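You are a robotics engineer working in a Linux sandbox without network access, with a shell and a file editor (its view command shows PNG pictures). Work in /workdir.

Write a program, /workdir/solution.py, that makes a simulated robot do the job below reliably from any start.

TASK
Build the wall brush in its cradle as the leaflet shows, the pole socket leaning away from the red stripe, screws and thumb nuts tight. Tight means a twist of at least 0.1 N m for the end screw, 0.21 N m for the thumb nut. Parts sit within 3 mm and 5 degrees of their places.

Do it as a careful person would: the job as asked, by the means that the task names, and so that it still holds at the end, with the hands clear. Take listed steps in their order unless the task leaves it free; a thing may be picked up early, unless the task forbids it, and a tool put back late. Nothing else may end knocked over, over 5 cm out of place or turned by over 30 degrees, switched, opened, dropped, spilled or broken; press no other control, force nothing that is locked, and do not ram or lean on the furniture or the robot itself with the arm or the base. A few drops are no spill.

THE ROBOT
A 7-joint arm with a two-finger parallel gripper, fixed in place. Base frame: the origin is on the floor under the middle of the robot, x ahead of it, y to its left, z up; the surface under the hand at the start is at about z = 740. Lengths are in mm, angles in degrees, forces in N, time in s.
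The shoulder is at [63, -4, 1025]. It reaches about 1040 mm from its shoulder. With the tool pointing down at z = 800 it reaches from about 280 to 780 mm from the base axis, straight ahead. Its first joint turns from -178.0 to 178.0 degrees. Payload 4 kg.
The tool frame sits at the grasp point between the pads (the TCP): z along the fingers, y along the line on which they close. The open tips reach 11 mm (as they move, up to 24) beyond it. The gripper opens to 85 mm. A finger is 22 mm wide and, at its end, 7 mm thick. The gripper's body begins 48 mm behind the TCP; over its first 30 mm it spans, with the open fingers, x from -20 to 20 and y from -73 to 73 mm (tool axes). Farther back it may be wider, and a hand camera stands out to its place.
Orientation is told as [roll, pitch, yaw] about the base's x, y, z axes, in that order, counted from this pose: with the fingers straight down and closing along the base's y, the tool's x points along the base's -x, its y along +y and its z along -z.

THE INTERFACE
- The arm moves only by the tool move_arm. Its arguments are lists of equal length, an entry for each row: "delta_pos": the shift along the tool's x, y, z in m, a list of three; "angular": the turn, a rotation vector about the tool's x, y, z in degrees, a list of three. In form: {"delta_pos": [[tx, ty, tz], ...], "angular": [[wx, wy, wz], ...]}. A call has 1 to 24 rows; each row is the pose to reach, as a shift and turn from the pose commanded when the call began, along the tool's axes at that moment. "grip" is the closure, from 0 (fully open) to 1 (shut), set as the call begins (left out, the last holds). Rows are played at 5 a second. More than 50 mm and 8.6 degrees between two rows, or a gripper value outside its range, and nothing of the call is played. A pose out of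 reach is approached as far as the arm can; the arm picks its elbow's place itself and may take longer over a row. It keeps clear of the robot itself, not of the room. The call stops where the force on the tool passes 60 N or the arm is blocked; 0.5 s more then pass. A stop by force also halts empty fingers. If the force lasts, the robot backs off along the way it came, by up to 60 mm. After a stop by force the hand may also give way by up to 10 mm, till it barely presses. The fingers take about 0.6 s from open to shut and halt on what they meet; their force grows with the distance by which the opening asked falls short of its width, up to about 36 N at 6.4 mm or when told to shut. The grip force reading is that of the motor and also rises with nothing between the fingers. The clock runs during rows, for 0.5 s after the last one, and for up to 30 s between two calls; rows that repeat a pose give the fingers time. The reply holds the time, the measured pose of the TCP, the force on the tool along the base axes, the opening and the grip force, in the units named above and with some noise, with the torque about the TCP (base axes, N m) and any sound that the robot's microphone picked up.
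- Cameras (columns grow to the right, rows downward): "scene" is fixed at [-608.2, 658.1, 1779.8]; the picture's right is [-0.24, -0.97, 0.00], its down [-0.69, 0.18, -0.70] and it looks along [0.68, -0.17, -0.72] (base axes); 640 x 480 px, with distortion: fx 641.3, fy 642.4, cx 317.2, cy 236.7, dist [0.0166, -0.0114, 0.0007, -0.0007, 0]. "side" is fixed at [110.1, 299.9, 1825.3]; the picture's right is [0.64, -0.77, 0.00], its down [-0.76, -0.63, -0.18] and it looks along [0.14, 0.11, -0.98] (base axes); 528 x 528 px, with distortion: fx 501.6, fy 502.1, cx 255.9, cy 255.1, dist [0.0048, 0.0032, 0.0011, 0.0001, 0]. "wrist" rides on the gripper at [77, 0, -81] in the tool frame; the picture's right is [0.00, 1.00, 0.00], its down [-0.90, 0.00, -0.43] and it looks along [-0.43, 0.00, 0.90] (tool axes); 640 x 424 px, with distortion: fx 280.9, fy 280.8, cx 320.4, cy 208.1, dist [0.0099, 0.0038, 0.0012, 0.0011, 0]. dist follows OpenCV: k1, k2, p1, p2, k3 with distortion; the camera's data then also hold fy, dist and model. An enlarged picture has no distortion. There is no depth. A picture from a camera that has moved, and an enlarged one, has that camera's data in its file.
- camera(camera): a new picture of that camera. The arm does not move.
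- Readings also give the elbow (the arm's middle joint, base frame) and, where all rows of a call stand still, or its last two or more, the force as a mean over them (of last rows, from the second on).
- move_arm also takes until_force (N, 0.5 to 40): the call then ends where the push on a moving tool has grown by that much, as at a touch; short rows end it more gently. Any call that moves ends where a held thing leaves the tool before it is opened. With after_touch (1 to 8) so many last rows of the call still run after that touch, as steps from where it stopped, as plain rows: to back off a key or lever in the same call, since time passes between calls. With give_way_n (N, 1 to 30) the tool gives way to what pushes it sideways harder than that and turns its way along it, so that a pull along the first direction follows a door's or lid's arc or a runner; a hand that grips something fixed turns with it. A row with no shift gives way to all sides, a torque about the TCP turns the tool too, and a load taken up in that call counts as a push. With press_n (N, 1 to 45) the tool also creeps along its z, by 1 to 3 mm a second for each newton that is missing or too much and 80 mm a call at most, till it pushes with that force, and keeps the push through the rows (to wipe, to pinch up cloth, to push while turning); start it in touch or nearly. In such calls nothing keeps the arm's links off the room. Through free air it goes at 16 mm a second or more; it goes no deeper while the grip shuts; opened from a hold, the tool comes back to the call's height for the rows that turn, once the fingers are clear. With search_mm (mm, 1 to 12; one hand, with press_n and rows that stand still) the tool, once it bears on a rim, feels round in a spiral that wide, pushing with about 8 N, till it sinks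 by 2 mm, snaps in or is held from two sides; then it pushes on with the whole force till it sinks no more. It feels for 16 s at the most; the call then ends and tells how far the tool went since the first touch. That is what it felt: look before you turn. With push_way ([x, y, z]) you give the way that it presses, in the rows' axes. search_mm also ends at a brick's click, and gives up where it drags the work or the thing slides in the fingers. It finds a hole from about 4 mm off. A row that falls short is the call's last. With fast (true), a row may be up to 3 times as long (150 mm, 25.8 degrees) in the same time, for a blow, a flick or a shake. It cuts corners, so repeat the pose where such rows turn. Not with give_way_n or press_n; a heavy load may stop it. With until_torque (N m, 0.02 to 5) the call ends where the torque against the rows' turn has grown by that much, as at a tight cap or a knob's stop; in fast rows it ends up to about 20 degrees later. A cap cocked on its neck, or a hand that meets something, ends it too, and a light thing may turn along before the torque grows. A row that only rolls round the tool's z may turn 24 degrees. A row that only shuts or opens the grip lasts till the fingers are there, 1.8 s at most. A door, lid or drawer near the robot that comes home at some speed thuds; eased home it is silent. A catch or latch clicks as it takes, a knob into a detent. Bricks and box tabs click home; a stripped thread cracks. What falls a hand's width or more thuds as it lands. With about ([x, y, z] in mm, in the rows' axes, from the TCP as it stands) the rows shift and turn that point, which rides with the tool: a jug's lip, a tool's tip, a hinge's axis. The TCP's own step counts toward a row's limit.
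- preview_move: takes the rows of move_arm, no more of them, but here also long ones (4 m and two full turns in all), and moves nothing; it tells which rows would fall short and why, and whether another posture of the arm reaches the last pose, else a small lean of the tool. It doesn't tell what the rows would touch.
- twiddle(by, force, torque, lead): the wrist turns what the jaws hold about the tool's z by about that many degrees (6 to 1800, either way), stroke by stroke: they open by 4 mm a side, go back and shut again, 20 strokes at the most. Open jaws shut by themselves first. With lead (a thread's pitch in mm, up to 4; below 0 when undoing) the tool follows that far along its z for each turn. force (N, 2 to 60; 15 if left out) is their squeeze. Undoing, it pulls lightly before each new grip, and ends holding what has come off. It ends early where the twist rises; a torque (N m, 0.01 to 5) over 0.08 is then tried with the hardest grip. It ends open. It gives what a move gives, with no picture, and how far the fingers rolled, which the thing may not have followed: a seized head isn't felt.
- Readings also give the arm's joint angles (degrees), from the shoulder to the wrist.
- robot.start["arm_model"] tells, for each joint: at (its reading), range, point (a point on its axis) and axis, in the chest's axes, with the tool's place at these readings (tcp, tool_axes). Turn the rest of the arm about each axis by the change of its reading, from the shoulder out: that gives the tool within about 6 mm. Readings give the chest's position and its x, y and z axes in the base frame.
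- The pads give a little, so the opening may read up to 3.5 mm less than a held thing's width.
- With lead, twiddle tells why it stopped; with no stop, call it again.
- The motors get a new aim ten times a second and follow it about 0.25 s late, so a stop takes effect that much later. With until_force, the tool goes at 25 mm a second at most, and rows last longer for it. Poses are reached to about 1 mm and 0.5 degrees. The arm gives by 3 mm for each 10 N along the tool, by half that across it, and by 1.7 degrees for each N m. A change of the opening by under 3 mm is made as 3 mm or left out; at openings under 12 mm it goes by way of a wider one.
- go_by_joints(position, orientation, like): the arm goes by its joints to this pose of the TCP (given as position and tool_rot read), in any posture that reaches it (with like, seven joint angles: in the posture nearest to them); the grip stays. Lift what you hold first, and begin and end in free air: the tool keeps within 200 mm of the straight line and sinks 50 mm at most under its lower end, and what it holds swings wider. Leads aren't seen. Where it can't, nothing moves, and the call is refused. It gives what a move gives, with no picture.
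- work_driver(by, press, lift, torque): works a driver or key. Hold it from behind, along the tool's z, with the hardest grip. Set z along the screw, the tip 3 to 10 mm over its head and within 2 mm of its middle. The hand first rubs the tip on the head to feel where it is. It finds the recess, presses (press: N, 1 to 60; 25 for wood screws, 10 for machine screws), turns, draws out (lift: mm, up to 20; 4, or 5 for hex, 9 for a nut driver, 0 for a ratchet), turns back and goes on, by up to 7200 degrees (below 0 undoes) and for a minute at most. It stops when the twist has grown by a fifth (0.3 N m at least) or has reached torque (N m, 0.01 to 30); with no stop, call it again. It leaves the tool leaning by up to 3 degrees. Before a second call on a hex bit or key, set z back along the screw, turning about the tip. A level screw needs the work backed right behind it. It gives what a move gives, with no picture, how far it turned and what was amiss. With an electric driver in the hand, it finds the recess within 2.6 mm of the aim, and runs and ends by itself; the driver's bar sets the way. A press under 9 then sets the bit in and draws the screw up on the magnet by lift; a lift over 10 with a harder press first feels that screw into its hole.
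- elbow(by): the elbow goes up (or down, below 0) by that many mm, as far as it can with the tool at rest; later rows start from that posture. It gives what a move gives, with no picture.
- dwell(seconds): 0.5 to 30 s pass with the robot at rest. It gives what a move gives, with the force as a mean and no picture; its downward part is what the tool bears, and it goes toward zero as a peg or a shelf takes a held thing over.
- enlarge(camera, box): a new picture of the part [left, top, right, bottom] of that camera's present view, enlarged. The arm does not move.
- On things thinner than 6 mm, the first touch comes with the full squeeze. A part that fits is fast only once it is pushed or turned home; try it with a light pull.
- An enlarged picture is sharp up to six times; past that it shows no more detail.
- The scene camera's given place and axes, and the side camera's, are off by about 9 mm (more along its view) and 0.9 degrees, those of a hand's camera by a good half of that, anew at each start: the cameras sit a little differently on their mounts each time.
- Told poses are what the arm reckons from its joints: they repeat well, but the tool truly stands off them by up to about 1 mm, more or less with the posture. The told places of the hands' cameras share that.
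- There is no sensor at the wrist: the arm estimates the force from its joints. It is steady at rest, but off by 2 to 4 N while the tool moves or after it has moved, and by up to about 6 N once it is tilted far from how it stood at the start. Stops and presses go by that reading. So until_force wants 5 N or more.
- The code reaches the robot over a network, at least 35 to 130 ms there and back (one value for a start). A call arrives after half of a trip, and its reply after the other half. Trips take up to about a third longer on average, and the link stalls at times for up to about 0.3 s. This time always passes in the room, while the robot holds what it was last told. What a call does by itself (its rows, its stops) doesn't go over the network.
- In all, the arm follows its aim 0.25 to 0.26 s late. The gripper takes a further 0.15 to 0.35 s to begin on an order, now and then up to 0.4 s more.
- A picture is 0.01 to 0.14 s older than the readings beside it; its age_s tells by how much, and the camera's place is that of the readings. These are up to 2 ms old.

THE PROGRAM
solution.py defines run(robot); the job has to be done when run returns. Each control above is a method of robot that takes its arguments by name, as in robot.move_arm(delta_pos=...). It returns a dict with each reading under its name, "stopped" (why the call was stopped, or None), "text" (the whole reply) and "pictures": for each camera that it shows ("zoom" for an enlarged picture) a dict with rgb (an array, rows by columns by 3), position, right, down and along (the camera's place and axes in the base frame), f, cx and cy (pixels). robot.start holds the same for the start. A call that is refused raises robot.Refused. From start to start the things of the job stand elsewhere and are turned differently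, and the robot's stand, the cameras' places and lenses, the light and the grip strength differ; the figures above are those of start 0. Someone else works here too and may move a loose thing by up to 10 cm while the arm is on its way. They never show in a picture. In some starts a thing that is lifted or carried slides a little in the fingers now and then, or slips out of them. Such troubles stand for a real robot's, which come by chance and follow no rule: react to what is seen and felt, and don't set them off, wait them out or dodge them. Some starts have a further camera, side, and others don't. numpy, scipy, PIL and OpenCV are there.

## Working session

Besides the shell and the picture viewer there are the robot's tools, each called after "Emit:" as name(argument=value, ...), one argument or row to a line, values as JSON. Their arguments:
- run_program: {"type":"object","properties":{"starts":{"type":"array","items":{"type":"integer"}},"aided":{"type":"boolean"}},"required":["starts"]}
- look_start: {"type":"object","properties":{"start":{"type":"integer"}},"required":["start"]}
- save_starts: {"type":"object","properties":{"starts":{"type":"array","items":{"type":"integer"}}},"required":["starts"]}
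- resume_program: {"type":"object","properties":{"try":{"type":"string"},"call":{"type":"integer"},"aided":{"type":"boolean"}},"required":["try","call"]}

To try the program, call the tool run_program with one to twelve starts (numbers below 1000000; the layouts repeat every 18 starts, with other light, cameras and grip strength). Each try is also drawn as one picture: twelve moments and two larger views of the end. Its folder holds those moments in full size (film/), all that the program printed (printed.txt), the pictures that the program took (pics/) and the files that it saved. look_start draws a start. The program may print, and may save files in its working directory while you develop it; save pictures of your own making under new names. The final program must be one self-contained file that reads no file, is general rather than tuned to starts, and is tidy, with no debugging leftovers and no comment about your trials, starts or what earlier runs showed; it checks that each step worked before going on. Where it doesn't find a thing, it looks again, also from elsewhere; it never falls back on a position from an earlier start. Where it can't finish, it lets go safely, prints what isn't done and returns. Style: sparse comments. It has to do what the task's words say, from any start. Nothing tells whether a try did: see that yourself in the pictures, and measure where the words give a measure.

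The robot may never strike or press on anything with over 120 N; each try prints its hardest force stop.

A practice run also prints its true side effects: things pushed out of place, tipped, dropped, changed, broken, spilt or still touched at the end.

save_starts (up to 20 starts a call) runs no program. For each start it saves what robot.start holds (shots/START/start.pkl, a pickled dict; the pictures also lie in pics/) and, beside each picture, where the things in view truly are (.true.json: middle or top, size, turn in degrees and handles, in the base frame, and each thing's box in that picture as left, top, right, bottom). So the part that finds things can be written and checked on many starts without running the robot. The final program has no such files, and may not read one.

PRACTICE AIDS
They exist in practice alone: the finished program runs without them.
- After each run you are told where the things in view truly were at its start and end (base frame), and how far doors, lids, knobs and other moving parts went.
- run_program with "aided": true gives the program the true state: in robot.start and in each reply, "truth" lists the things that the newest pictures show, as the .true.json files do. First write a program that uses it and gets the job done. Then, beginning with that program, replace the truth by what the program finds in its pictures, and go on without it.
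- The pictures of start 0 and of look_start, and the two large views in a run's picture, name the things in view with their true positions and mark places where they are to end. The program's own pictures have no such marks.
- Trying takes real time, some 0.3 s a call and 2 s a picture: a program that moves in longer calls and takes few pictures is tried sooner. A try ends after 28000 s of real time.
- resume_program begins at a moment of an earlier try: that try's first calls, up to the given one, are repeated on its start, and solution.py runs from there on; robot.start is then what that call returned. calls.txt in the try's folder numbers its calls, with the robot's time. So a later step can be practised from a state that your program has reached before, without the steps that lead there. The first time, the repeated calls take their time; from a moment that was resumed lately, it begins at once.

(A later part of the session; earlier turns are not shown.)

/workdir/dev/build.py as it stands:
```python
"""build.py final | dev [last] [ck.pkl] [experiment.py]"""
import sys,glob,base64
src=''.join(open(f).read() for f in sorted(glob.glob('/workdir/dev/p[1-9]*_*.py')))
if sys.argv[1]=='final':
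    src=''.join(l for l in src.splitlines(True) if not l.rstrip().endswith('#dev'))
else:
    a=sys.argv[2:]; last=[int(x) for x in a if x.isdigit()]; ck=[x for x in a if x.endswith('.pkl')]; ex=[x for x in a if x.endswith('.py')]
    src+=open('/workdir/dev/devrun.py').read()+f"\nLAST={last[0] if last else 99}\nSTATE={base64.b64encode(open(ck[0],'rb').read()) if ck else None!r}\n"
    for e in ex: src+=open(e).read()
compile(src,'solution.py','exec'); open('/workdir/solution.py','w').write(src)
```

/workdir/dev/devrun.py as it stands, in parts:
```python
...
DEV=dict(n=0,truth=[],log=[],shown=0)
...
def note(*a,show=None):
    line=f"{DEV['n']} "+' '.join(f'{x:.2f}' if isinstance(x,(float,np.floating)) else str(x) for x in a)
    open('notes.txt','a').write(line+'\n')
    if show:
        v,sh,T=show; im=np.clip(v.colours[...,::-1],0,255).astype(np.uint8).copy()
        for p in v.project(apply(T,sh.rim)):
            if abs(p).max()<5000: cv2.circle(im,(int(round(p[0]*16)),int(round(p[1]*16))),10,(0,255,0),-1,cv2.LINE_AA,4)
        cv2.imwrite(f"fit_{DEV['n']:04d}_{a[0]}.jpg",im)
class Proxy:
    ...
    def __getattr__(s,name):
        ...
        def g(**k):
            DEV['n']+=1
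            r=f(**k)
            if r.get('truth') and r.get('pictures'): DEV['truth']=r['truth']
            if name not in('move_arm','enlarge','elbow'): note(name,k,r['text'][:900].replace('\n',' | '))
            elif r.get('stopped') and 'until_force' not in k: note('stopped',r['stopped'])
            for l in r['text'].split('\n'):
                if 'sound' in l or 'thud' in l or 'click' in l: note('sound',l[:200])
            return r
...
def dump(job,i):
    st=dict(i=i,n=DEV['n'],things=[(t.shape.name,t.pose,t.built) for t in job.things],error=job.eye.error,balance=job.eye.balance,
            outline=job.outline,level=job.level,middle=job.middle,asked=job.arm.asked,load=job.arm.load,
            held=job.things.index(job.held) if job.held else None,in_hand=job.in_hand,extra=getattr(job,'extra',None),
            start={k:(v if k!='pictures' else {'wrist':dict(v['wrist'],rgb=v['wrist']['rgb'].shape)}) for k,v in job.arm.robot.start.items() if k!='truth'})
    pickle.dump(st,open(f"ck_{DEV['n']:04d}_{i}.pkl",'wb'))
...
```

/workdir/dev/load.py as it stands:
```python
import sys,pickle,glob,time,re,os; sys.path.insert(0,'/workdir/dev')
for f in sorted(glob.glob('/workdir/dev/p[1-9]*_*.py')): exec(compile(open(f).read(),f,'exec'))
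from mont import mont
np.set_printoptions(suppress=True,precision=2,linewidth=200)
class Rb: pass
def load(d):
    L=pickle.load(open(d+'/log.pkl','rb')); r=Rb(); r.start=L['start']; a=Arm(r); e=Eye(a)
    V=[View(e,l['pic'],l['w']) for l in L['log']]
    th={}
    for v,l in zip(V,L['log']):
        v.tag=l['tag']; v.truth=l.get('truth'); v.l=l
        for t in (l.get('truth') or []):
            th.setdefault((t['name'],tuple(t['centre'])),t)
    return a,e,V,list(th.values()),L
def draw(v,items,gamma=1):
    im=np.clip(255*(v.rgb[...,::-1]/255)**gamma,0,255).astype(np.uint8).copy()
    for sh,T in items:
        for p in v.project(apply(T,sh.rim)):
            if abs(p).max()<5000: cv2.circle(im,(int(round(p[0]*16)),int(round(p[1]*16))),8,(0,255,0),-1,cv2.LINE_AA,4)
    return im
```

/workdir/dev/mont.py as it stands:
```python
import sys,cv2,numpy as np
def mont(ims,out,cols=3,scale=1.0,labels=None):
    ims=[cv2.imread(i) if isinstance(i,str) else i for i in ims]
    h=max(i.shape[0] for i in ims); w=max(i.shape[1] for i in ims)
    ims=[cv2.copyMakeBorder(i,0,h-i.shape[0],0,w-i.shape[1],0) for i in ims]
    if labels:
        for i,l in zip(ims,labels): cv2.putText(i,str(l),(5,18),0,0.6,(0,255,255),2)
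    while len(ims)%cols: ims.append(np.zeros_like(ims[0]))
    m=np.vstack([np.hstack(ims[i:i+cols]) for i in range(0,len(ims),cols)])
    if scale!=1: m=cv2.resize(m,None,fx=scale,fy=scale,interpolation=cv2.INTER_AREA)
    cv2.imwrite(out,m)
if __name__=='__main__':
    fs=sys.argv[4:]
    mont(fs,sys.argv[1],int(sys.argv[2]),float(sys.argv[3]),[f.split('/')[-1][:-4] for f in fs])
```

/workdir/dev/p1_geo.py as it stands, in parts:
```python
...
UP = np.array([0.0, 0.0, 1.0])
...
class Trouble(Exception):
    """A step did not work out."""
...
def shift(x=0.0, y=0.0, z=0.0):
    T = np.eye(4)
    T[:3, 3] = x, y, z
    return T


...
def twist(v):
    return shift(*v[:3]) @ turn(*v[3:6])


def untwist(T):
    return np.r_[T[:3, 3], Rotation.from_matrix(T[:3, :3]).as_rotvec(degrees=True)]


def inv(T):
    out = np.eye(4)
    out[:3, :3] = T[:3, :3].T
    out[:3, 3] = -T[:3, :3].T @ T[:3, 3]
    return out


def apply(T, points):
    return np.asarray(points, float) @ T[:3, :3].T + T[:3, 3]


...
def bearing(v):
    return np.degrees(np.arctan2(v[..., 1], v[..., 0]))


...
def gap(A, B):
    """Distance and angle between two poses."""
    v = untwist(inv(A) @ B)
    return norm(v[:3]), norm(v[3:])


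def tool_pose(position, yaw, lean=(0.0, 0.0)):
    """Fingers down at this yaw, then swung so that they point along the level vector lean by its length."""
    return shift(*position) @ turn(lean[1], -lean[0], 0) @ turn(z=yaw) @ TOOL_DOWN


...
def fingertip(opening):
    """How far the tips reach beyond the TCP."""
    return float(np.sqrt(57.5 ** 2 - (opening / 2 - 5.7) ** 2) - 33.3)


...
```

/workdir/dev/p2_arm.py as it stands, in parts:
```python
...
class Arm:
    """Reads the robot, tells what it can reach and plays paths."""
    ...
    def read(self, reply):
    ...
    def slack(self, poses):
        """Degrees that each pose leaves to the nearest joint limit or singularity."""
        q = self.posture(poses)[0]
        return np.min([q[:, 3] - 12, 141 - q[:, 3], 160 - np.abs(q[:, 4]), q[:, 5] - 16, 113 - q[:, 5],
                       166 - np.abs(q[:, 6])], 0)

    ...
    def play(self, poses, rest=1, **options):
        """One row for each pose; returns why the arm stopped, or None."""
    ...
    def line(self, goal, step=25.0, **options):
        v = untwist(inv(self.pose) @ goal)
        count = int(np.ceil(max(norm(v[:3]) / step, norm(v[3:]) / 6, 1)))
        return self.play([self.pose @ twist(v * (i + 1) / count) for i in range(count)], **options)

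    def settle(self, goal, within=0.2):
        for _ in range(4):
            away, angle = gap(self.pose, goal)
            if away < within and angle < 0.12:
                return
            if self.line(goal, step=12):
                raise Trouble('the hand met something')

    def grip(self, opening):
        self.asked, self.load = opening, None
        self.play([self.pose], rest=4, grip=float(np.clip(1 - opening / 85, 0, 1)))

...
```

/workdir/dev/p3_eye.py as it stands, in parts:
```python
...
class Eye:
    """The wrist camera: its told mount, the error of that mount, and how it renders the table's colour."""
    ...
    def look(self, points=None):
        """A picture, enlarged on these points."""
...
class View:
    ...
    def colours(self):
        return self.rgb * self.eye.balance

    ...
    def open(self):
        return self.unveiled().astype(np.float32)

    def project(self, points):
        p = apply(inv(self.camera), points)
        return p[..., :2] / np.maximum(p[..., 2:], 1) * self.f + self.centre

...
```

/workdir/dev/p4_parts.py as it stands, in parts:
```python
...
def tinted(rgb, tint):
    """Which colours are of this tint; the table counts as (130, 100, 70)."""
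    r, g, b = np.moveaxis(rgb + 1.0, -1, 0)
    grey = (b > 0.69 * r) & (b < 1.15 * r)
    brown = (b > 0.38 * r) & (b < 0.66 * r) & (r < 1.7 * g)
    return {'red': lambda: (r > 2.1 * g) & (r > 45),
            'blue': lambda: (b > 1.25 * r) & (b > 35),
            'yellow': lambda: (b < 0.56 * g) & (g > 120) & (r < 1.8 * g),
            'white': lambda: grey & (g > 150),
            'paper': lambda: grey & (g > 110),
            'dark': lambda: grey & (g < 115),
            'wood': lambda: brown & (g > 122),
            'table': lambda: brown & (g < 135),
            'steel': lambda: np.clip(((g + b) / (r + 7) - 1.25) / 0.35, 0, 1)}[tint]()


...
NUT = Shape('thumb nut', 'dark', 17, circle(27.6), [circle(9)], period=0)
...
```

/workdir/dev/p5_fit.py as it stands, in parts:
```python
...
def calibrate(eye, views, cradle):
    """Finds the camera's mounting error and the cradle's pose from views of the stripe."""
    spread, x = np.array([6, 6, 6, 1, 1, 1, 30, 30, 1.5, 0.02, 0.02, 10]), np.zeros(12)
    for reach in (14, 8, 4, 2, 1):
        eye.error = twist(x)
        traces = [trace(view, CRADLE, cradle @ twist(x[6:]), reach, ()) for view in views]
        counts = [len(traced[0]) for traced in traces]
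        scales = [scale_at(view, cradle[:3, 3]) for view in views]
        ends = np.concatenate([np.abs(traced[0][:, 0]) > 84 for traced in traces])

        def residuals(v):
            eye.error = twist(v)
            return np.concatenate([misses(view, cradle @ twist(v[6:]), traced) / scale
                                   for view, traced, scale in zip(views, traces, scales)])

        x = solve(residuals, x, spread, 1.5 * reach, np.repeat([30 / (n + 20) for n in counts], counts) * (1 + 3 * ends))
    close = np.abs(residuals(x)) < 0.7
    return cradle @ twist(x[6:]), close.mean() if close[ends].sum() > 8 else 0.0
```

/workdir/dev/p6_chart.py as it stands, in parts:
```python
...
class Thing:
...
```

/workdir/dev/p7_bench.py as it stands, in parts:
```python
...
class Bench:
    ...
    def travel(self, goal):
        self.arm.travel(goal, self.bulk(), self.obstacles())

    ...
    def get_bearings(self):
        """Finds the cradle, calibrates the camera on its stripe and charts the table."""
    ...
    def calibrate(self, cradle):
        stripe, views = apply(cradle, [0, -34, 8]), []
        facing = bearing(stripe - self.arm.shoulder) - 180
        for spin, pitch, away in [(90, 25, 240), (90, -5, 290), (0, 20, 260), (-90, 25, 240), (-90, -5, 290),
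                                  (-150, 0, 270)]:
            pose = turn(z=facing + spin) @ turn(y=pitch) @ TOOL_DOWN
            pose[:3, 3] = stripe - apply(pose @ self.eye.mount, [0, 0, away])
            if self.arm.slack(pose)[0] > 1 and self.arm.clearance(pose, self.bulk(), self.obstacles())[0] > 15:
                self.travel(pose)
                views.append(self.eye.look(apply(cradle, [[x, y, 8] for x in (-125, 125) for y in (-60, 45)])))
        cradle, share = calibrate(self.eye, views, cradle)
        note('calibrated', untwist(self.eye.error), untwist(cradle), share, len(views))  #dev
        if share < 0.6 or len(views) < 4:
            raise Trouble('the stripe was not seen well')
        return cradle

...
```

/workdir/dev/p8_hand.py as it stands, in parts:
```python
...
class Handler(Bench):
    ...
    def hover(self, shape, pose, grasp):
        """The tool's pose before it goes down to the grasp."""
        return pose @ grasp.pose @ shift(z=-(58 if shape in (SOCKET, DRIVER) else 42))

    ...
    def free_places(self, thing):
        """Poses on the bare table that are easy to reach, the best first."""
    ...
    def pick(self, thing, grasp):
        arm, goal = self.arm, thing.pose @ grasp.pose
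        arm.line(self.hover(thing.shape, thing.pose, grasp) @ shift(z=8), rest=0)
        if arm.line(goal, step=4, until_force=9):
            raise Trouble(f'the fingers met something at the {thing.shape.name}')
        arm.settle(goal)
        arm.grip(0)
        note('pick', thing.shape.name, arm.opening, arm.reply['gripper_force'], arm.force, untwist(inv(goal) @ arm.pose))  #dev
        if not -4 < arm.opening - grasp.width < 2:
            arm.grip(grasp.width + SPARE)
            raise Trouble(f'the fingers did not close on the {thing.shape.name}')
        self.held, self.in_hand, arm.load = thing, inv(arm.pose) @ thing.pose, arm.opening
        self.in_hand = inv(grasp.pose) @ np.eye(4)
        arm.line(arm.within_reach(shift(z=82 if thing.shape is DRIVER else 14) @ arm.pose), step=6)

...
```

View /workdir/pics/a.png

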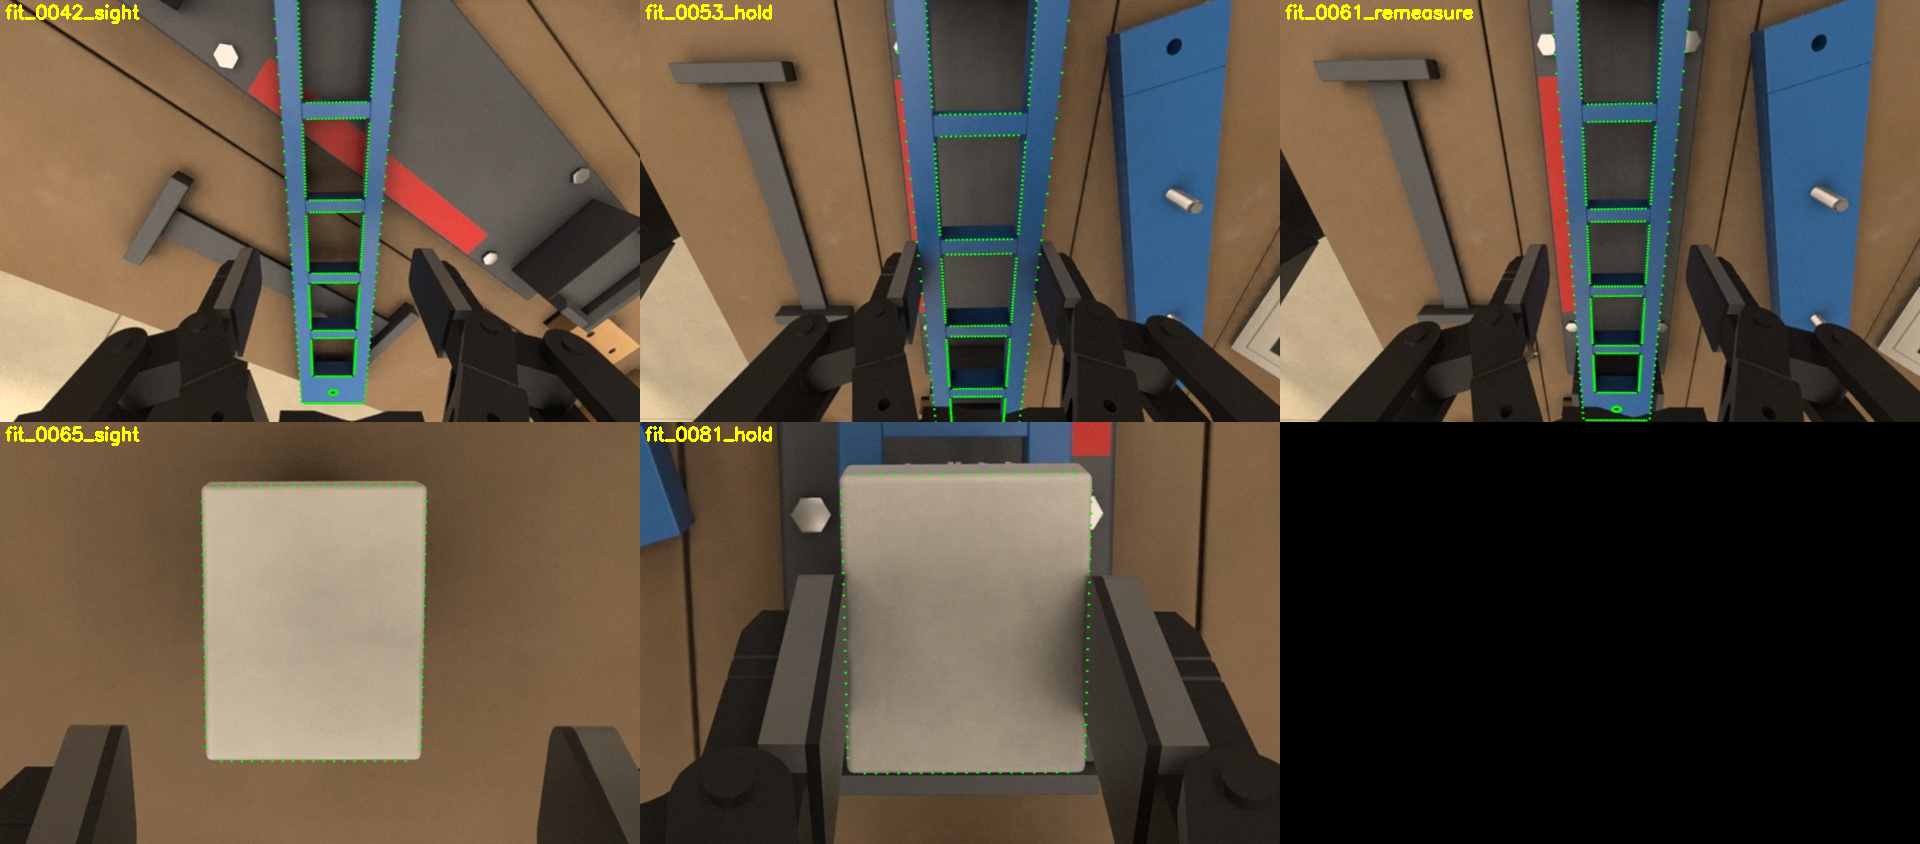

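```bash
cd /workdir; python3 - <<'E'
s=open('dev/p7_bench.py').read()
a=s.index("        for spin, pitch, away in [(90, 25"); b=s.index("            if self.arm.slack(pose)[0] > 1")
s=s[:a]+'''        for spin, x, y, height in [(135, 0, 0, 160), (90, 0, -140, 160), (90, 0, 140, 160), (45, 0, 0, 160),
                                   (0, -110, 0, 130), (-45, 0, 0, 160), (-90, 0, 0, 260), (-135, 0, 0, 160)]:
            pose = tool_pose(stripe, facing + spin) @ shift(-x, -y, -height)
'''+s[b:]
open('dev/p7_bench.py','w').write(s)
s=open('dev/p5_fit.py').read()
s=s.replace("30, 30, 1.5, 0.02, 0.02, 10]","30, 30, 0.1, 0.02, 0.02, 10]")
open('dev/p5_fit.py','w').write(s)
s=open('dev/devrun.py').read()
s=s.replace("            if r.get('truth') and r.get('pictures')","            if r.get('position') is not None: open('moves.txt','a').write(f\"{DEV['n']} {name} {len(k.get('delta_pos',[]))} {np.array(k.get('delta_pos',[[0]])[-1])*1000} {np.array(k.get('angular',[[0]])[-1])} -> {r['position']} {r['tool_rot']} F{r['contact_force']} M{r.get('moment')} w{r['gripper_width']} q{r['joint angles']} {r['stopped'] or ''}\\n\")\n            if r.get('truth') and r.get('pictures')")
open('dev/devrun.py','w').write(s)
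s=open('dev/p4_parts.py').read()
s=s.replace("'white': lambda: grey & (g > 150),\n            'paper': lambda: grey & (g > 110),","'white': lambda: grey & (g > 118),")
s=s.replace("'paper'","'white'")
open('dev/p4_parts.py','w').write(s)
E
cat > dev/e1.py <<'E'

def experiment(job):
    arm=job.arm; eye=job.eye
    job.get_bearings(); dump(job,1)
    t=Thing(NUT,job.cradle.pose@shift(-300,-60))
    place=next(p for p in job.free_places(t) if p)[0]
    az=bearing(place[:3,3]-arm.shoulder)
    T=tool_pose(place[:3,3]+UP*70,az+180)
    job.travel(T)
    for w in (85,40,0):
        arm.grip(w); v=eye.look(apply(arm.pose,[[0,y,z] for y in(-w/2-15,w/2+15) for z in(-10,45)])); note('fingers',w,arm.opening)
    np.set_printoptions(precision=2)
    for d in [(.3,0,0),(.3,0,0),(.3,0,0),(-.3,0,0),(-.3,0,0),(-.3,0,0),(0,.5,0),(0,.5,0),(0,-.5,0),(0,-.5,0),(2,0,0),(-2,0,0),(0,2,0),(0,-2,0),(0,0,10),(0,0,0),(0,0,-10),(0,0,0)]:
        P=arm.pose; arm.play([P@shift(*d)]); note('step',d,untwist(inv(P)@arm.pose),arm.force)
    G=tool_pose(place[:3,3]+UP*30,az+180); arm.line(G); arm.settle(G); note('settled',untwist(inv(G)@arm.pose))
    s=arm.play([G@shift(z=z) for z in np.arange(.5,12,.5)],until_force=6); note('touch',s,arm.pose[2,3]-job.level,arm.force,fingertip(0))
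    for i in range(6):
        arm.play([arm.pose@shift(z=-0.6)],rest=2); note('back',arm.pose[2,3]-job.level,arm.force)
    print(open('notes.txt').read().split('\n')[0]); print(*[l for l in open('notes.txt') if 'touch' in l or 'chart white' in l])
E
python3 dev/build.py dev dev/e1.py
```

```text
(no output)
```

Emit:
run_program(
  starts=[0,4,17],
  aided=true,
)

```text
start 0: the program ran to its end; ended at 107 s after 77 calls; force stops 0; side effects: none; picture: runs/008_start0/film.png
truly, at the start (base frame, mm): brush frame middle [269.0, 416.0, 756.0], turned -97.0 degrees; vinyl bristle block middle [109.0, 766.0, 764.0], turned -71.0 degrees; concrete bristle block middle [152.0, 620.0, 764.0], turned 30.0 degrees; grout bristle block middle [74.0, 546.0, 764.0], turned -140.0 degrees; concrete bristle block middle [70.0, 640.0, 764.0], turned -22.0 degrees; vinyl bristle block middle [269.0, 762.0, 764.0], turned -131.0 degrees; brush back middle [448.0, 543.0, 758.0], turned -29.0 degrees; pole socket middle [657.0, 241.0, 788.0], turned 66.0 degrees; end screw middle [378.0, 308.0, 744.0], turned 86.0 degrees; thumb nut middle [424.0, 222.0, 749.0], turned -158.0 degrees; end screw middle [504.0, 199.0, 744.0], turned -138.0 degrees; thumb nut middle [402.0, 162.0, 749.0], turned 50.0 degrees; cross screwdriver middle [556.0, 122.0, 841.0], turned 51.0 degrees; screw block middle [481.0, 269.0, 749.0], turned -45.0 degrees; frame rest middle [237.0, 378.0, 746.0], turned -45.0 degrees; tool block middle [557.0, 123.0, 775.0], turned 51.0 degrees
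truly, at the end (base frame, mm): brush frame middle [269.0, 416.0, 756.0], turned -97.0 degrees; vinyl bristle block middle [109.0, 766.0, 764.0], turned -71.0 degrees; concrete bristle block middle [152.0, 620.0, 764.0], turned 30.0 degrees; grout bristle block middle [74.0, 546.0, 764.0], turned -140.0 degrees; concrete bristle block middle [70.0, 640.0, 764.0], turned -22.0 degrees; vinyl bristle block middle [269.0, 762.0, 764.0], turned -131.0 degrees; brush back middle [448.0, 543.0, 758.0], turned -29.0 degrees; pole socket middle [657.0, 241.0, 788.0], turned 66.0 degrees; end screw middle [378.0, 308.0, 744.0], turned 86.0 degrees; thumb nut middle [402.0, 162.0, 749.0], turned 50.0 degrees; frame rest middle [237.0, 378.0, 746.0], turned -45.0 degrees
37 calibrated [-6.7  2.1 -2.7 -0.3 -0.4 -0.1] [328.5 469.4 740.   -0.   -0.  -45. ] 0.99 8
37 chart white block [0.92, 0.87, 0.35, 0.34, 0.32] [true [-0.2  1.1  0. ] y-0 t0] [true [-0.2  1.4  0. ] y0 t0]
 71 touch stopped in row 16: the force on the tool changed by as much as was asked; the commanded pose now lies on the row's line, as far along as the tool got 24.50 [ 0.2 -0.9  2.1] 23.92

start 4: the program ran to its end; ended at 116 s after 77 calls; force stops 0; side effects: none; picture: runs/008_start4/film.png
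truly, at the start (base frame, mm): brush frame middle [420.0, 307.0, 758.0], turned -33.0 degrees; vinyl bristle block middle [173.0, 561.0, 764.0], turned 37.0 degrees; concrete bristle block middle [63.0, 616.0, 764.0], turned -72.0 degrees; grout bristle block middle [265.0, 451.0, 764.0], turned 41.0 degrees; concrete bristle block middle [298.0, 724.0, 764.0], turned 109.0 degrees; vinyl bristle block middle [388.0, 639.0, 764.0], turned -22.0 degrees; brush back middle [601.0, 421.0, 758.0], turned -63.0 degrees; pole socket middle [828.0, 336.0, 788.0], turned -122.0 degrees; end screw middle [495.0, 120.0, 744.0], turned -157.0 degrees; thumb nut middle [324.0, 274.0, 749.0], turned 148.0 degrees; end screw middle [756.0, 207.0, 744.0], turned -82.0 degrees; thumb nut middle [403.0, 185.0, 749.0], turned -76.0 degrees; cross screwdriver middle [658.0, 27.0, 841.0], turned 65.0 degrees; tool block middle [658.0, 28.0, 775.0], turned 65.0 degrees; screw block middle [622.0, 198.0, 749.0], turned -45.0 degrees; frame rest middle [378.0, 308.0, 746.0], turned -45.0 degrees
truly, at the end (base frame, mm): brush frame middle [420.0, 307.0, 758.0], turned -33.0 degrees; vinyl bristle block middle [173.0, 561.0, 764.0], turned 37.0 degrees; concrete bristle block middle [63.0, 616.0, 764.0], turned -72.0 degrees; grout bristle block middle [265.0, 451.0, 764.0], turned 41.0 degrees; concrete bristle block middle [298.0, 724.0, 764.0], turned 109.0 degrees; vinyl bristle block middle [388.0, 639.0, 764.0], turned -22.0 degrees; brush back middle [601.0, 421.0, 758.0], turned -63.0 degrees; pole socket middle [828.0, 336.0, 788.0], turned -122.0 degrees; end screw middle [495.0, 120.0, 744.0], turned -157.0 degrees; thumb nut middle [324.0, 274.0, 749.0], turned 148.0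 degrees; end screw middle [756.0, 207.0, 744.0], turned -82.0 degrees; thumb nut middle [403.0, 185.0, 749.0], turned -76.0 degrees; frame rest middle [378.0, 308.0, 746.0], turned -45.0 degrees; leaflet middle [706.0, 627.0, 873.0], turned -55.0 degrees
3 go_by_joints {'position': [454.3, 28.0, 1089.8], 'orientation': [0.1, -0.09999999999999377, -0.1], 'like': [4.001805343377201, 11.350384261763326, 0.0, 85.60114181815814, -0.0932980400366818, 82.94158644791176, 172.0]} clock: 10.4 | position: [454.1, 28.3, 1089.7] | tool_rot: [0.0, -0.3, -0.1] | contact_force: [0.5, -0.7, 0.3] | moment: [-0.16, 0.0, 0.04] | gripper_width: 85.3 | gripper_force: 0.0 | joint angles: [2.3, 11.2, -2.1, 85.8, 0.4, 82.7, 175.5] | elbow: [142.1, -2.0, 1438.2] | chest position: [-0.2, -0.1, 1024.7] | chest axes: [[1.0, 0.0, 0.0], [0.0, 1.0, 0.0], [0.0, 0.0, 1.0]]
37 chart white block [0.92, 0.92, 0.54, 0.47, 0.21] [true [-0.3 -1.9  0. ] y0 t0] [true [-0.9 -0.6  0. ] y1 t0]
 71 touch stopped in row 20: the force on the tool changed by as much as was asked; the commanded pose now lies on the row's line, as far along as the tool got 24.60 [ 0.5 -0.4 -0.5] 23.92

start 17: the program ran to its end; ended at 102 s after 73 calls; force stops 0; side effects: none; picture: runs/008_start17/film.png
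truly, at the start (base frame, mm): brush frame middle [319.0, 313.0, 758.0], turned 83.0 degrees; vinyl bristle block middle [389.0, 504.0, 764.0], turned 14.0 degrees; concrete bristle block middle [292.0, 554.0, 764.0], turned 68.0 degrees; grout bristle block middle [585.0, 607.0, 764.0], turned -78.0 degrees; concrete bristle block middle [463.0, 668.0, 764.0], turned -104.0 degrees; vinyl bristle block middle [500.0, 481.0, 764.0], turned -46.0 degrees; brush back middle [590.0, 382.0, 758.0], turned -95.0 degrees; pole socket middle [594.0, -43.0, 788.0], turned 123.0 degrees; end screw middle [299.0, -82.0, 744.0], turned 160.0 degrees; thumb nut middle [606.0, -177.0, 749.0], turned 130.0 degrees; end screw middle [378.0, -237.0, 744.0], turned -130.0 degrees; thumb nut middle [339.0, 16.0, 749.0], turned -8.0 degrees; frame rest middle [330.0, 231.0, 746.0], turned -90.0 degrees
truly, at the end (base frame, mm): brush frame middle [319.0, 313.0, 758.0], turned 83.0 degrees; vinyl bristle block middle [389.0, 504.0, 764.0], turned 14.0 degrees; concrete bristle block middle [292.0, 554.0, 764.0], turned 68.0 degrees; grout bristle block middle [585.0, 607.0, 764.0], turned -78.0 degrees; concrete bristle block middle [463.0, 668.0, 764.0], turned -104.0 degrees; vinyl bristle block middle [500.0, 481.0, 764.0], turned -46.0 degrees; brush back middle [590.0, 382.0, 758.0], turned -95.0 degrees; pole socket middle [594.0, -43.0, 788.0], turned 123.0 degrees; end screw middle [299.0, -82.0, 744.0], turned 160.0 degrees; thumb nut middle [606.0, -177.0, 749.0], turned 130.0 degrees; end screw middle [378.0, -237.0, 744.0], turned -130.0 degrees; thumb nut middle [339.0, 16.0, 749.0], turned -8.0 degrees; frame rest middle [330.0, 231.0, 746.0], turned -90.0 degrees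; leaflet middle [792.0, 242.0, 873.0], turned -90.0 degrees
33 calibrated [-0.1 -2.2 -5.1 -0.6 -0.   0.1] [464.5 199.7 740.    0.    0.  -90. ] 0.97 8
33 chart white block [0.92, 0.89, 0.36, 0.33, 0.26] [true [ 1.6 -0.   0. ] y0 t0] [true [1.3 0.9 0. ] y-0 t0]
 67 touch stopped in row 18: the force on the tool changed by as much as was asked; the commanded pose now lies on the row's line, as far along as the tool got 24.00 [ 0.1 -0.6  1.1] 23.92
```

```bash
cd /workdir/runs; for s in 0 4; do grep -E "calib|fingers|step|settled|back |chart screw \[" 008_start$s/notes.txt | cut -c1-150; done; grep -E "^(69|7[0-9]) " 008_start0/moves.txt | cut -c1-220; cat > /tmp/a.py <<'E'
exec(open('/workdir/dev/load.py').read())
import json
ims=[]
for s in (0,4,17):
    d=f'/workdir/runs/008_start{s}'; st=pickle.load(open(glob.glob(d+'/ck*')[0],'rb'))
    st['start']['pictures']['wrist']['rgb']=np.zeros((424,640,3)); r=Rb(); r.start=st['start']; e=Eye(Arm(r)); e.error=st['error']; e.balance=st['balance']
    for f,w in zip(sorted(glob.glob(d+'/pics/*zoom.png'))[-3:],(85,40,0)):
        p=json.load(open(f[:-3]+'json')); p['rgb']=cv2.imread(f)[...,::-1]; v=View(e,p,w)
        im=np.clip(255*(v.colours[...,::-1]/255)**.6,0,255).astype(np.uint8).copy()
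        for sg in (1,-1):
            P=v.project(apply(v.tool,[[11,sg*w/2,0],[11,sg*w/2,fingertip(w)],[11,sg*(w/2+7),fingertip(w)],[11,sg*w/2,fingertip(w)],[-11,sg*w/2,fingertip(w)]]))
            cv2.polylines(im,[np.int32(P*16)],False,(0,255,0),1,cv2.LINE_AA,4)
        ims.append(im)
mont(ims,'/workdir/pics/a.png',3,0.9)
E
python3 /tmp/a.py
```

```text
37 calibrated [-6.7  2.1 -2.7 -0.3 -0.4 -0.1] [328.5 469.4 740.   -0.   -0.  -45. ] 0.99 8
37 chart back [0.89, 0.61, 0.6, 0.54] [true [-0.4  1.1  0.5] y-0 t0]
37 chart screw [0.36, 0.33, 0.22, 0.21, 0.2] [true [ 0.5  2.7 -1.4] y179 t82] [true [ 0.8  1.1 -1.4] y-175 t82]
43 fingers 85 85.20
45 fingers 40 40.50
47 fingers 0 0.00
48 step (0.3, 0, 0) [-0.1  -0.01 -0.    0.    0.    0.  ] [-0.6 -0.4  0. ]
49 step (0.3, 0, 0) [0.1  0.01 0.   0.   0.   0.  ] [-0.6 -0.4  0. ]
50 step (0.3, 0, 0) [ 0.77  0.3  -0.2   0.    0.    0.  ] [-0.7  0.2  0.2]
51 step (-0.3, 0, 0) [-0.1  -0.01 -0.    0.    0.    0.  ] [-0.6  0.2  0.1]
52 step (-0.3, 0, 0) [-0.76 -0.39 -0.3   0.    0.    0.  ] [-0.4  0.9  0.1]
53 step (-0.3, 0, 0) [-0.01  0.1   0.1   0.    0.    0.  ] [-0.5  1.   0.1]
54 step (0, 0.5, 0) [ 0.01 -0.1  -0.    0.    0.    0.  ] [-0.5  0.8  0.1]
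55 step (0, 0.5, 0) [-0.34  1.17  0.3   0.    0.    0.  ] [-0.5  0.4  0.4]
56 step (0, -0.5, 0) [ 0.35 -1.27 -0.3   0.    0.    0.  ] [ 0.6 -0.2  0.4]
57 step (0, -0.5, 0) [-0.11  0.09  0.1   0.    0.    0.  ] [ 0.6 -0.2  0.3]
58 step (2, 0, 0) [2.61 0.11 0.   0.   0.   0.  ] [ 0.8 -0.7  0.5]
59 step (-2, 0, 0) [-2.83  0.06  0.4   0.    0.    0.  ] [ 0.9  0.8 -0.2]
60 step (0, 2, 0) [ 0.86  1.21 -0.2   0.    0.    0.  ] [ 0.2  0.  -0.6]
61 step (0, -2, 0) [-0.95 -1.32  0.1   0.    0.    0.  ] [ 0.7  0.2 -0.4]
62 step (0, 0, 10) [ 0.04 -0.33 10.4   0.    0.    0.  ] [0.8 0.8 0.1]
63 step (0, 0, 0) [ 0.2   0.02 -0.1   0.    0.    0.  ] [0.8 1.  0.3]
64 step (0, 0, -10) [  0.46   0.39 -10.3    0.     0.1    0.  ] [ 0.2 -1.  -1.2]
65 step (0, 0, 0) [-0.2  -0.03  0.3  -0.   -0.1  -0.  ] [ 0.3 -1.  -1.4]
70 settled [ 0.28 -0.11 -0.51  0.5  -0.3   0.04]
72 back 24.50 [ 0.  -0.7  1.7]
73 back 25.30 [ 0.7 -0.7  0.9]
74 back 26.30 [ 0.9 -1.3  0.7]
75 back 26.20 [ 0.9 -1.3  0.7]
76 back 27.20 [ 0.8 -1.4  0.2]
77 back 27.10 [ 0.8 -1.5  0.1]
37 calibrated [ 4.1  1.3 -8.   0.3  0.3 -0.3] [472.2 400.8 740.    0.    0.  -45.1] 1.00 8
37 chart back [0.89, 0.62, 0.57, 0.51] [true [-1.2 -1.5  0.5] y1 t0]
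37 chart screw [0.44, 0.33, 0.22, 0.21, 0.19] [true [-1.7  0.1 -1.3] y-173 t82] [true [-1.   0.8 -1.3] y-172 t82]
43 fingers 85 85.30
45 fingers 40 40.30
47 fingers 0 0.00
48 step (0.3, 0, 0) [0. 0. 0. 0. 0. 0.] [ 1.6 -0.1  0.4]
49 step (0.3, 0, 0) [ 0.95 -0.06  0.2   0.    0.    0.  ] [0.5 0.  0.3]
50 step (0.3, 0, 0) [ 0.09 -0.04 -0.1   0.    0.    0.  ] [ 0.6 -0.1  0.4]
51 step (-0.3, 0, 0) [0. 0. 0. 0. 0. 0.] [0.6 0.  0.4]
52 step (-0.3, 0, 0) [0. 0. 0. 0. 0. 0.] [ 0.5 -0.1  0.2]
53 step (-0.3, 0, 0) [-1.04  0.09  0.1   0.    0.    0.  ] [ 0.6 -0.1  0.5]
54 step (0, 0.5, 0) [ 0.08  1.26 -0.3   0.    0.    0.  ] [-0.2  0.7 -0.2]
55 step (0, 0.5, 0) [-0.04 -0.09 -0.    0.    0.    0.  ] [-0.4  0.6 -0.2]
56 step (0, -0.5, 0) [0. 0. 0. 0. 0. 0.] [-0.3  0.7 -0.2]
57 step (0, -0.5, 0) [ 0.05 -1.21  0.1   0.    0.    0.  ] [-0.2  0.5 -0.1]
58 step (2, 0, 0) [ 2.12 -0.1   0.2   0.    0.    0.  ] [-0.4 -0.5  0.1]
59 step (-2, 0, 0) [-2.    0.38 -0.4  -0.    0.1   0.  ] [0.8 0.4 1.3]
60 step (0, 2, 0) [ 0.21  1.86  0.11 -0.   -0.1   0.1 ] [ 0.5 -0.3  0. ]
61 step (0, -2, 0) [-0.29 -2.04  0.19  0.    0.   -0.1 ] [ 1.6 -0.4  0. ]
62 step (0, 0, 10) [-0.11  0.    9.6   0.    0.    0.  ] [ 0.  -0.3  0.4]
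63 step (0, 0, 0) [-0.  -0.   0.2  0.   0.   0. ] [-0.1 -0.4  0.5]
64 step (0, 0, -10) [ 0.15  0.09 -9.6   0.    0.    0.  ] [0.5 0.3 0.2]
65 step (0, 0, 0) [ 0.   0.  -0.1  0.   0.   0. ] [0.6 0.4 0.1]
70 settled [-0.66  0.11  0.2   0.3   0.1  -0.18]
72 back 24.60 [ 0.6 -0.1 -0.7]
73 back 25.70 [ 0.  -0.5 -0.1]
74 back 26.70 [-0.4 -0.2 -1.1]
75 back 26.60 [-0.4 -0.3 -1. ]
76 back 27.80 [ 0.4 -0.4 -0.7]
77 back 27.70 [ 0.4 -0.5 -0.8]
69 move_arm 2 [-0.54 -0.22 -0.59] [ 0.2   0.   -0.03] -> [-11.1, 582.0, 770.4] [0.2, 0.0, -83.1] F[0.7, 0.7, 0.0] M[-0.02, 0.08, -0.09] w0.0 q[95.8, 53.7, -2.2, 74.4, 2.4, 51.9, -1.7] 
70 move_arm 2 [0.6  0.32 0.42] [ 0.2   0.   -0.03] -> [-11.0, 582.9, 770.5] [-0.5, -0.3, -83.1] F[-0.2, 0.3, 0.5] M[-0.09, -0.1, -0.05] w0.0 q[95.2, 54.1, -2.6, 73.7, 2.1, 52.5, -1.1] 
71 move_arm 24 [-0.22  0.22 12.01] [-0.5   0.3  -0.04] -> [-10.8, 582.2, 764.5] [0.2, 0.0, -83.1] F[0.2, -0.9, 2.1] M[0.28, 0.06, -0.02] w0.0 q[95.7, 54.4, -2.2, 74.4, 2.5, 51.3, -1.7] stopped in row 16: the force on the
72 move_arm 3 [-0.  -0.  -0.6] [0. 0. 0.] -> [-10.8, 582.3, 764.5] [0.2, 0.0, -83.1] F[0.0, -0.7, 1.7] M[0.26, 0.03, -0.01] w0.0 q[95.7, 54.4, -2.2, 74.4, 2.5, 51.3, -1.7] 
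73 move_arm 3 [ 0.  -0.  -0.6] [0. 0. 0.] -> [-10.7, 582.6, 765.3] [0.2, 0.0, -83.1] F[0.7, -0.7, 0.9] M[0.31, 0.13, -0.08] w0.0 q[95.7, 54.3, -2.2, 74.4, 2.5, 51.4, -1.7] 
74 move_arm 3 [-0.  -0.  -0.6] [0. 0. 0.] -> [-10.7, 582.6, 766.3] [0.2, 0.0, -83.1] F[0.9, -1.3, 0.7] M[0.38, 0.14, -0.12] w0.0 q[95.7, 54.2, -2.2, 74.4, 2.5, 51.5, -1.7] 
75 move_arm 3 [-0.  -0.  -0.6] [0. 0. 0.] -> [-10.7, 582.5, 766.2] [0.2, 0.0, -83.1] F[0.9, -1.3, 0.7] M[0.37, 0.14, -0.11] w0.0 q[95.7, 54.2, -2.2, 74.4, 2.5, 51.5, -1.7] 
76 move_arm 3 [ 0.  -0.  -0.6] [0. 0. 0.] -> [-10.7, 582.7, 767.2] [0.2, 0.0, -83.1] F[0.8, -1.4, 0.2] M[0.38, 0.12, -0.14] w0.0 q[95.7, 54.1, -2.2, 74.4, 2.5, 51.6, -1.7] 
77 move_arm 3 [ 0.  -0.  -0.6] [0. 0. 0.] -> [-10.7, 582.6, 767.1] [0.2, 0.0, -83.1] F[0.8, -1.5, 0.1] M[0.38, 0.12, -0.15] w0.0 q[95.7, 54.1, -2.2, 74.4, 2.5, 51.6, -1.7] 
```

View /workdir/pics/a.png

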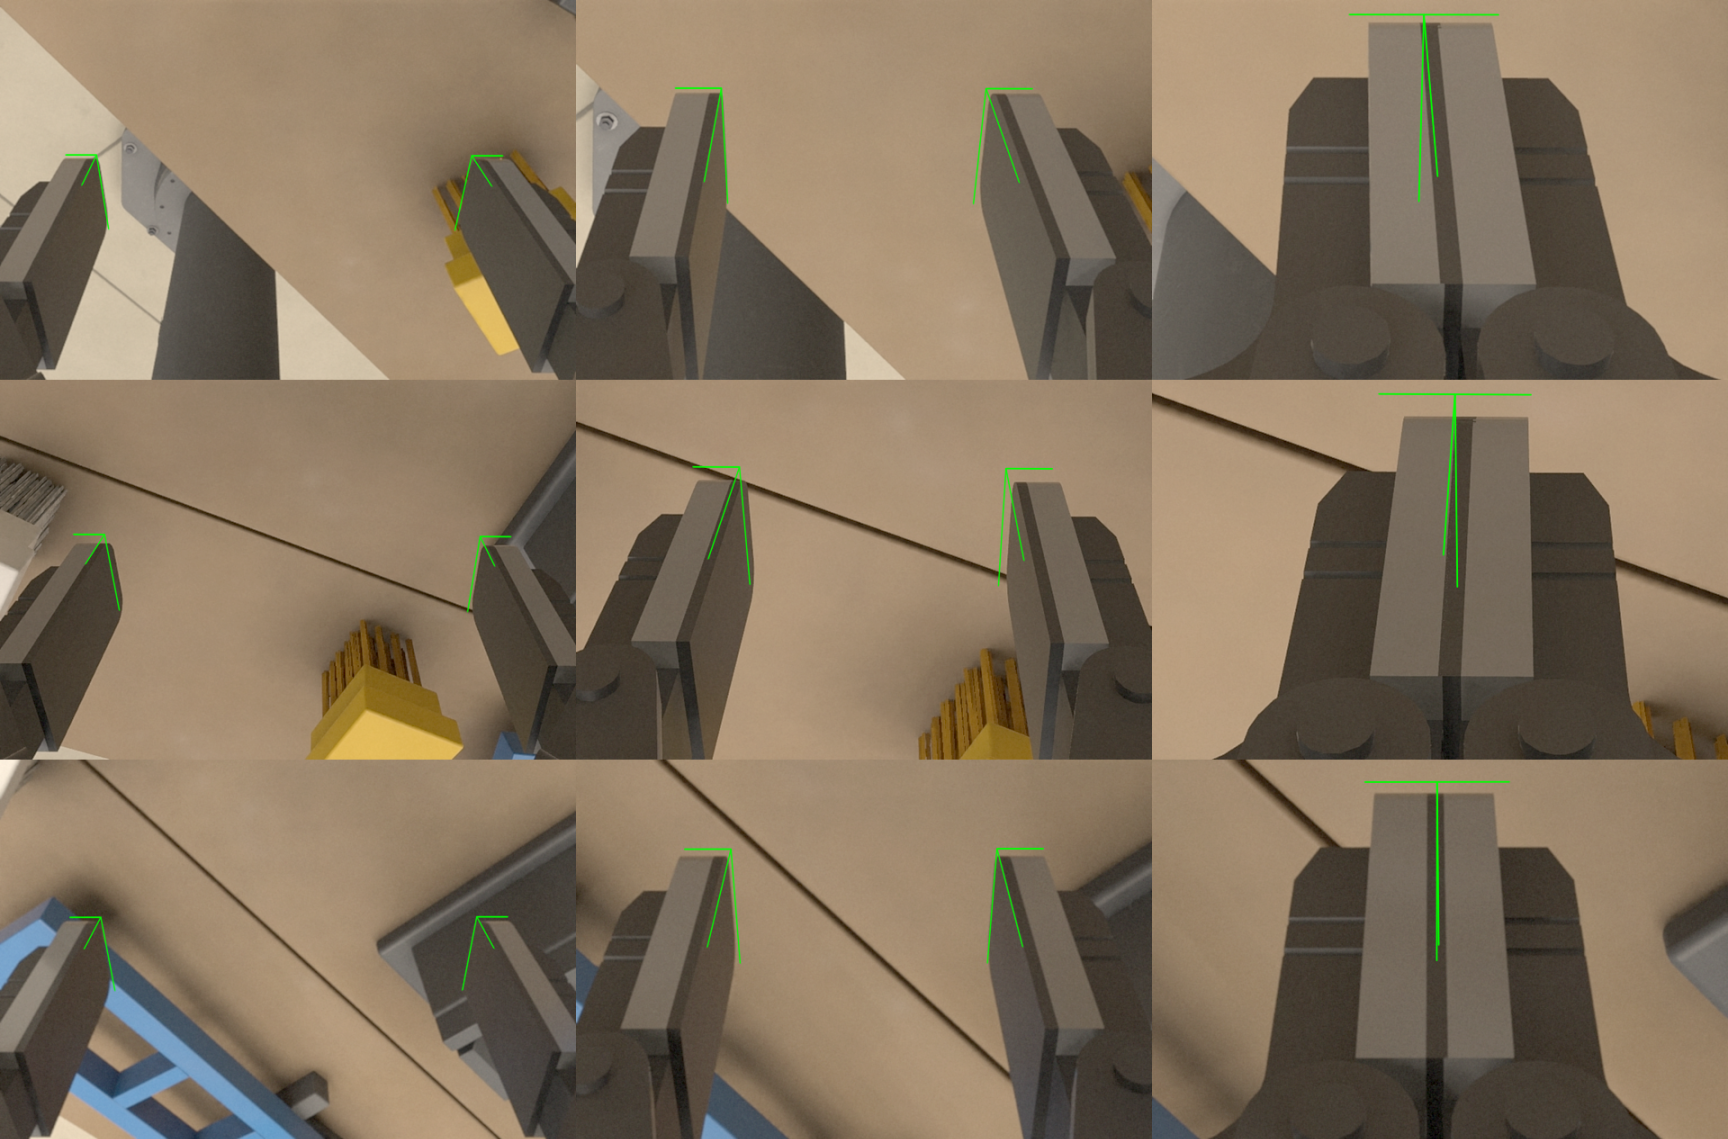

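```bash
cd /workdir
python3 - <<'E'
s=open('dev/p2_arm.py').read()
a=s.index("    def settle"); b=s.index("    def grip")
s=s[:a]+'''    def settle(self, goal, within=0.25):
        """Very short moves are not followed, so each correction comes down afresh from above."""
        above = shift(z=4) @ goal
        if max(gap(self.pose, above)) > 6:
            self.line(above, step=15, rest=0)
        for _ in range(5):
            if self.play([above, above, goal]):
                raise Trouble('the hand met something')
            away, angle = gap(self.pose, goal)
            if away < within and angle < 0.2:
                return

'''+s[b:]
open('dev/p2_arm.py','w').write(s)
s=open('dev/p8_hand.py').read()
s=s.replace('''        arm.line(self.hover(thing.shape, thing.pose, grasp) @ shift(z=8), rest=0)
        if arm.line(goal, step=4, until_force=9):
            raise Trouble(f'the fingers met something at the {thing.shape.name}')
        arm.settle(goal)
''','''        arm.line(self.hover(thing.shape, thing.pose, grasp) @ shift(z=8))
        if arm.line(goal, step=4, until_force=9):
            raise Trouble(f'the fingers met something at the {thing.shape.name}')
        if gap(arm.pose, goal)[0] > 0.7:
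            arm.settle(goal, 0.5)
''')
s=s.replace('''        self.held, self.in_hand, arm.load = thing, inv(arm.pose) @ thing.pose, arm.opening
        self.in_hand = inv(grasp.pose) @ np.eye(4)
''','''        askew = untwist(inv(goal) @ arm.pose) * [1, 0, 1, 0, 1, 0]
        self.held, self.in_hand, arm.load = thing, inv(grasp.pose @ twist(askew)), arm.opening
''')
open('dev/p8_hand.py','w').write(s)
E
python3 dev/build.py dev
```

```text
(no output)
```

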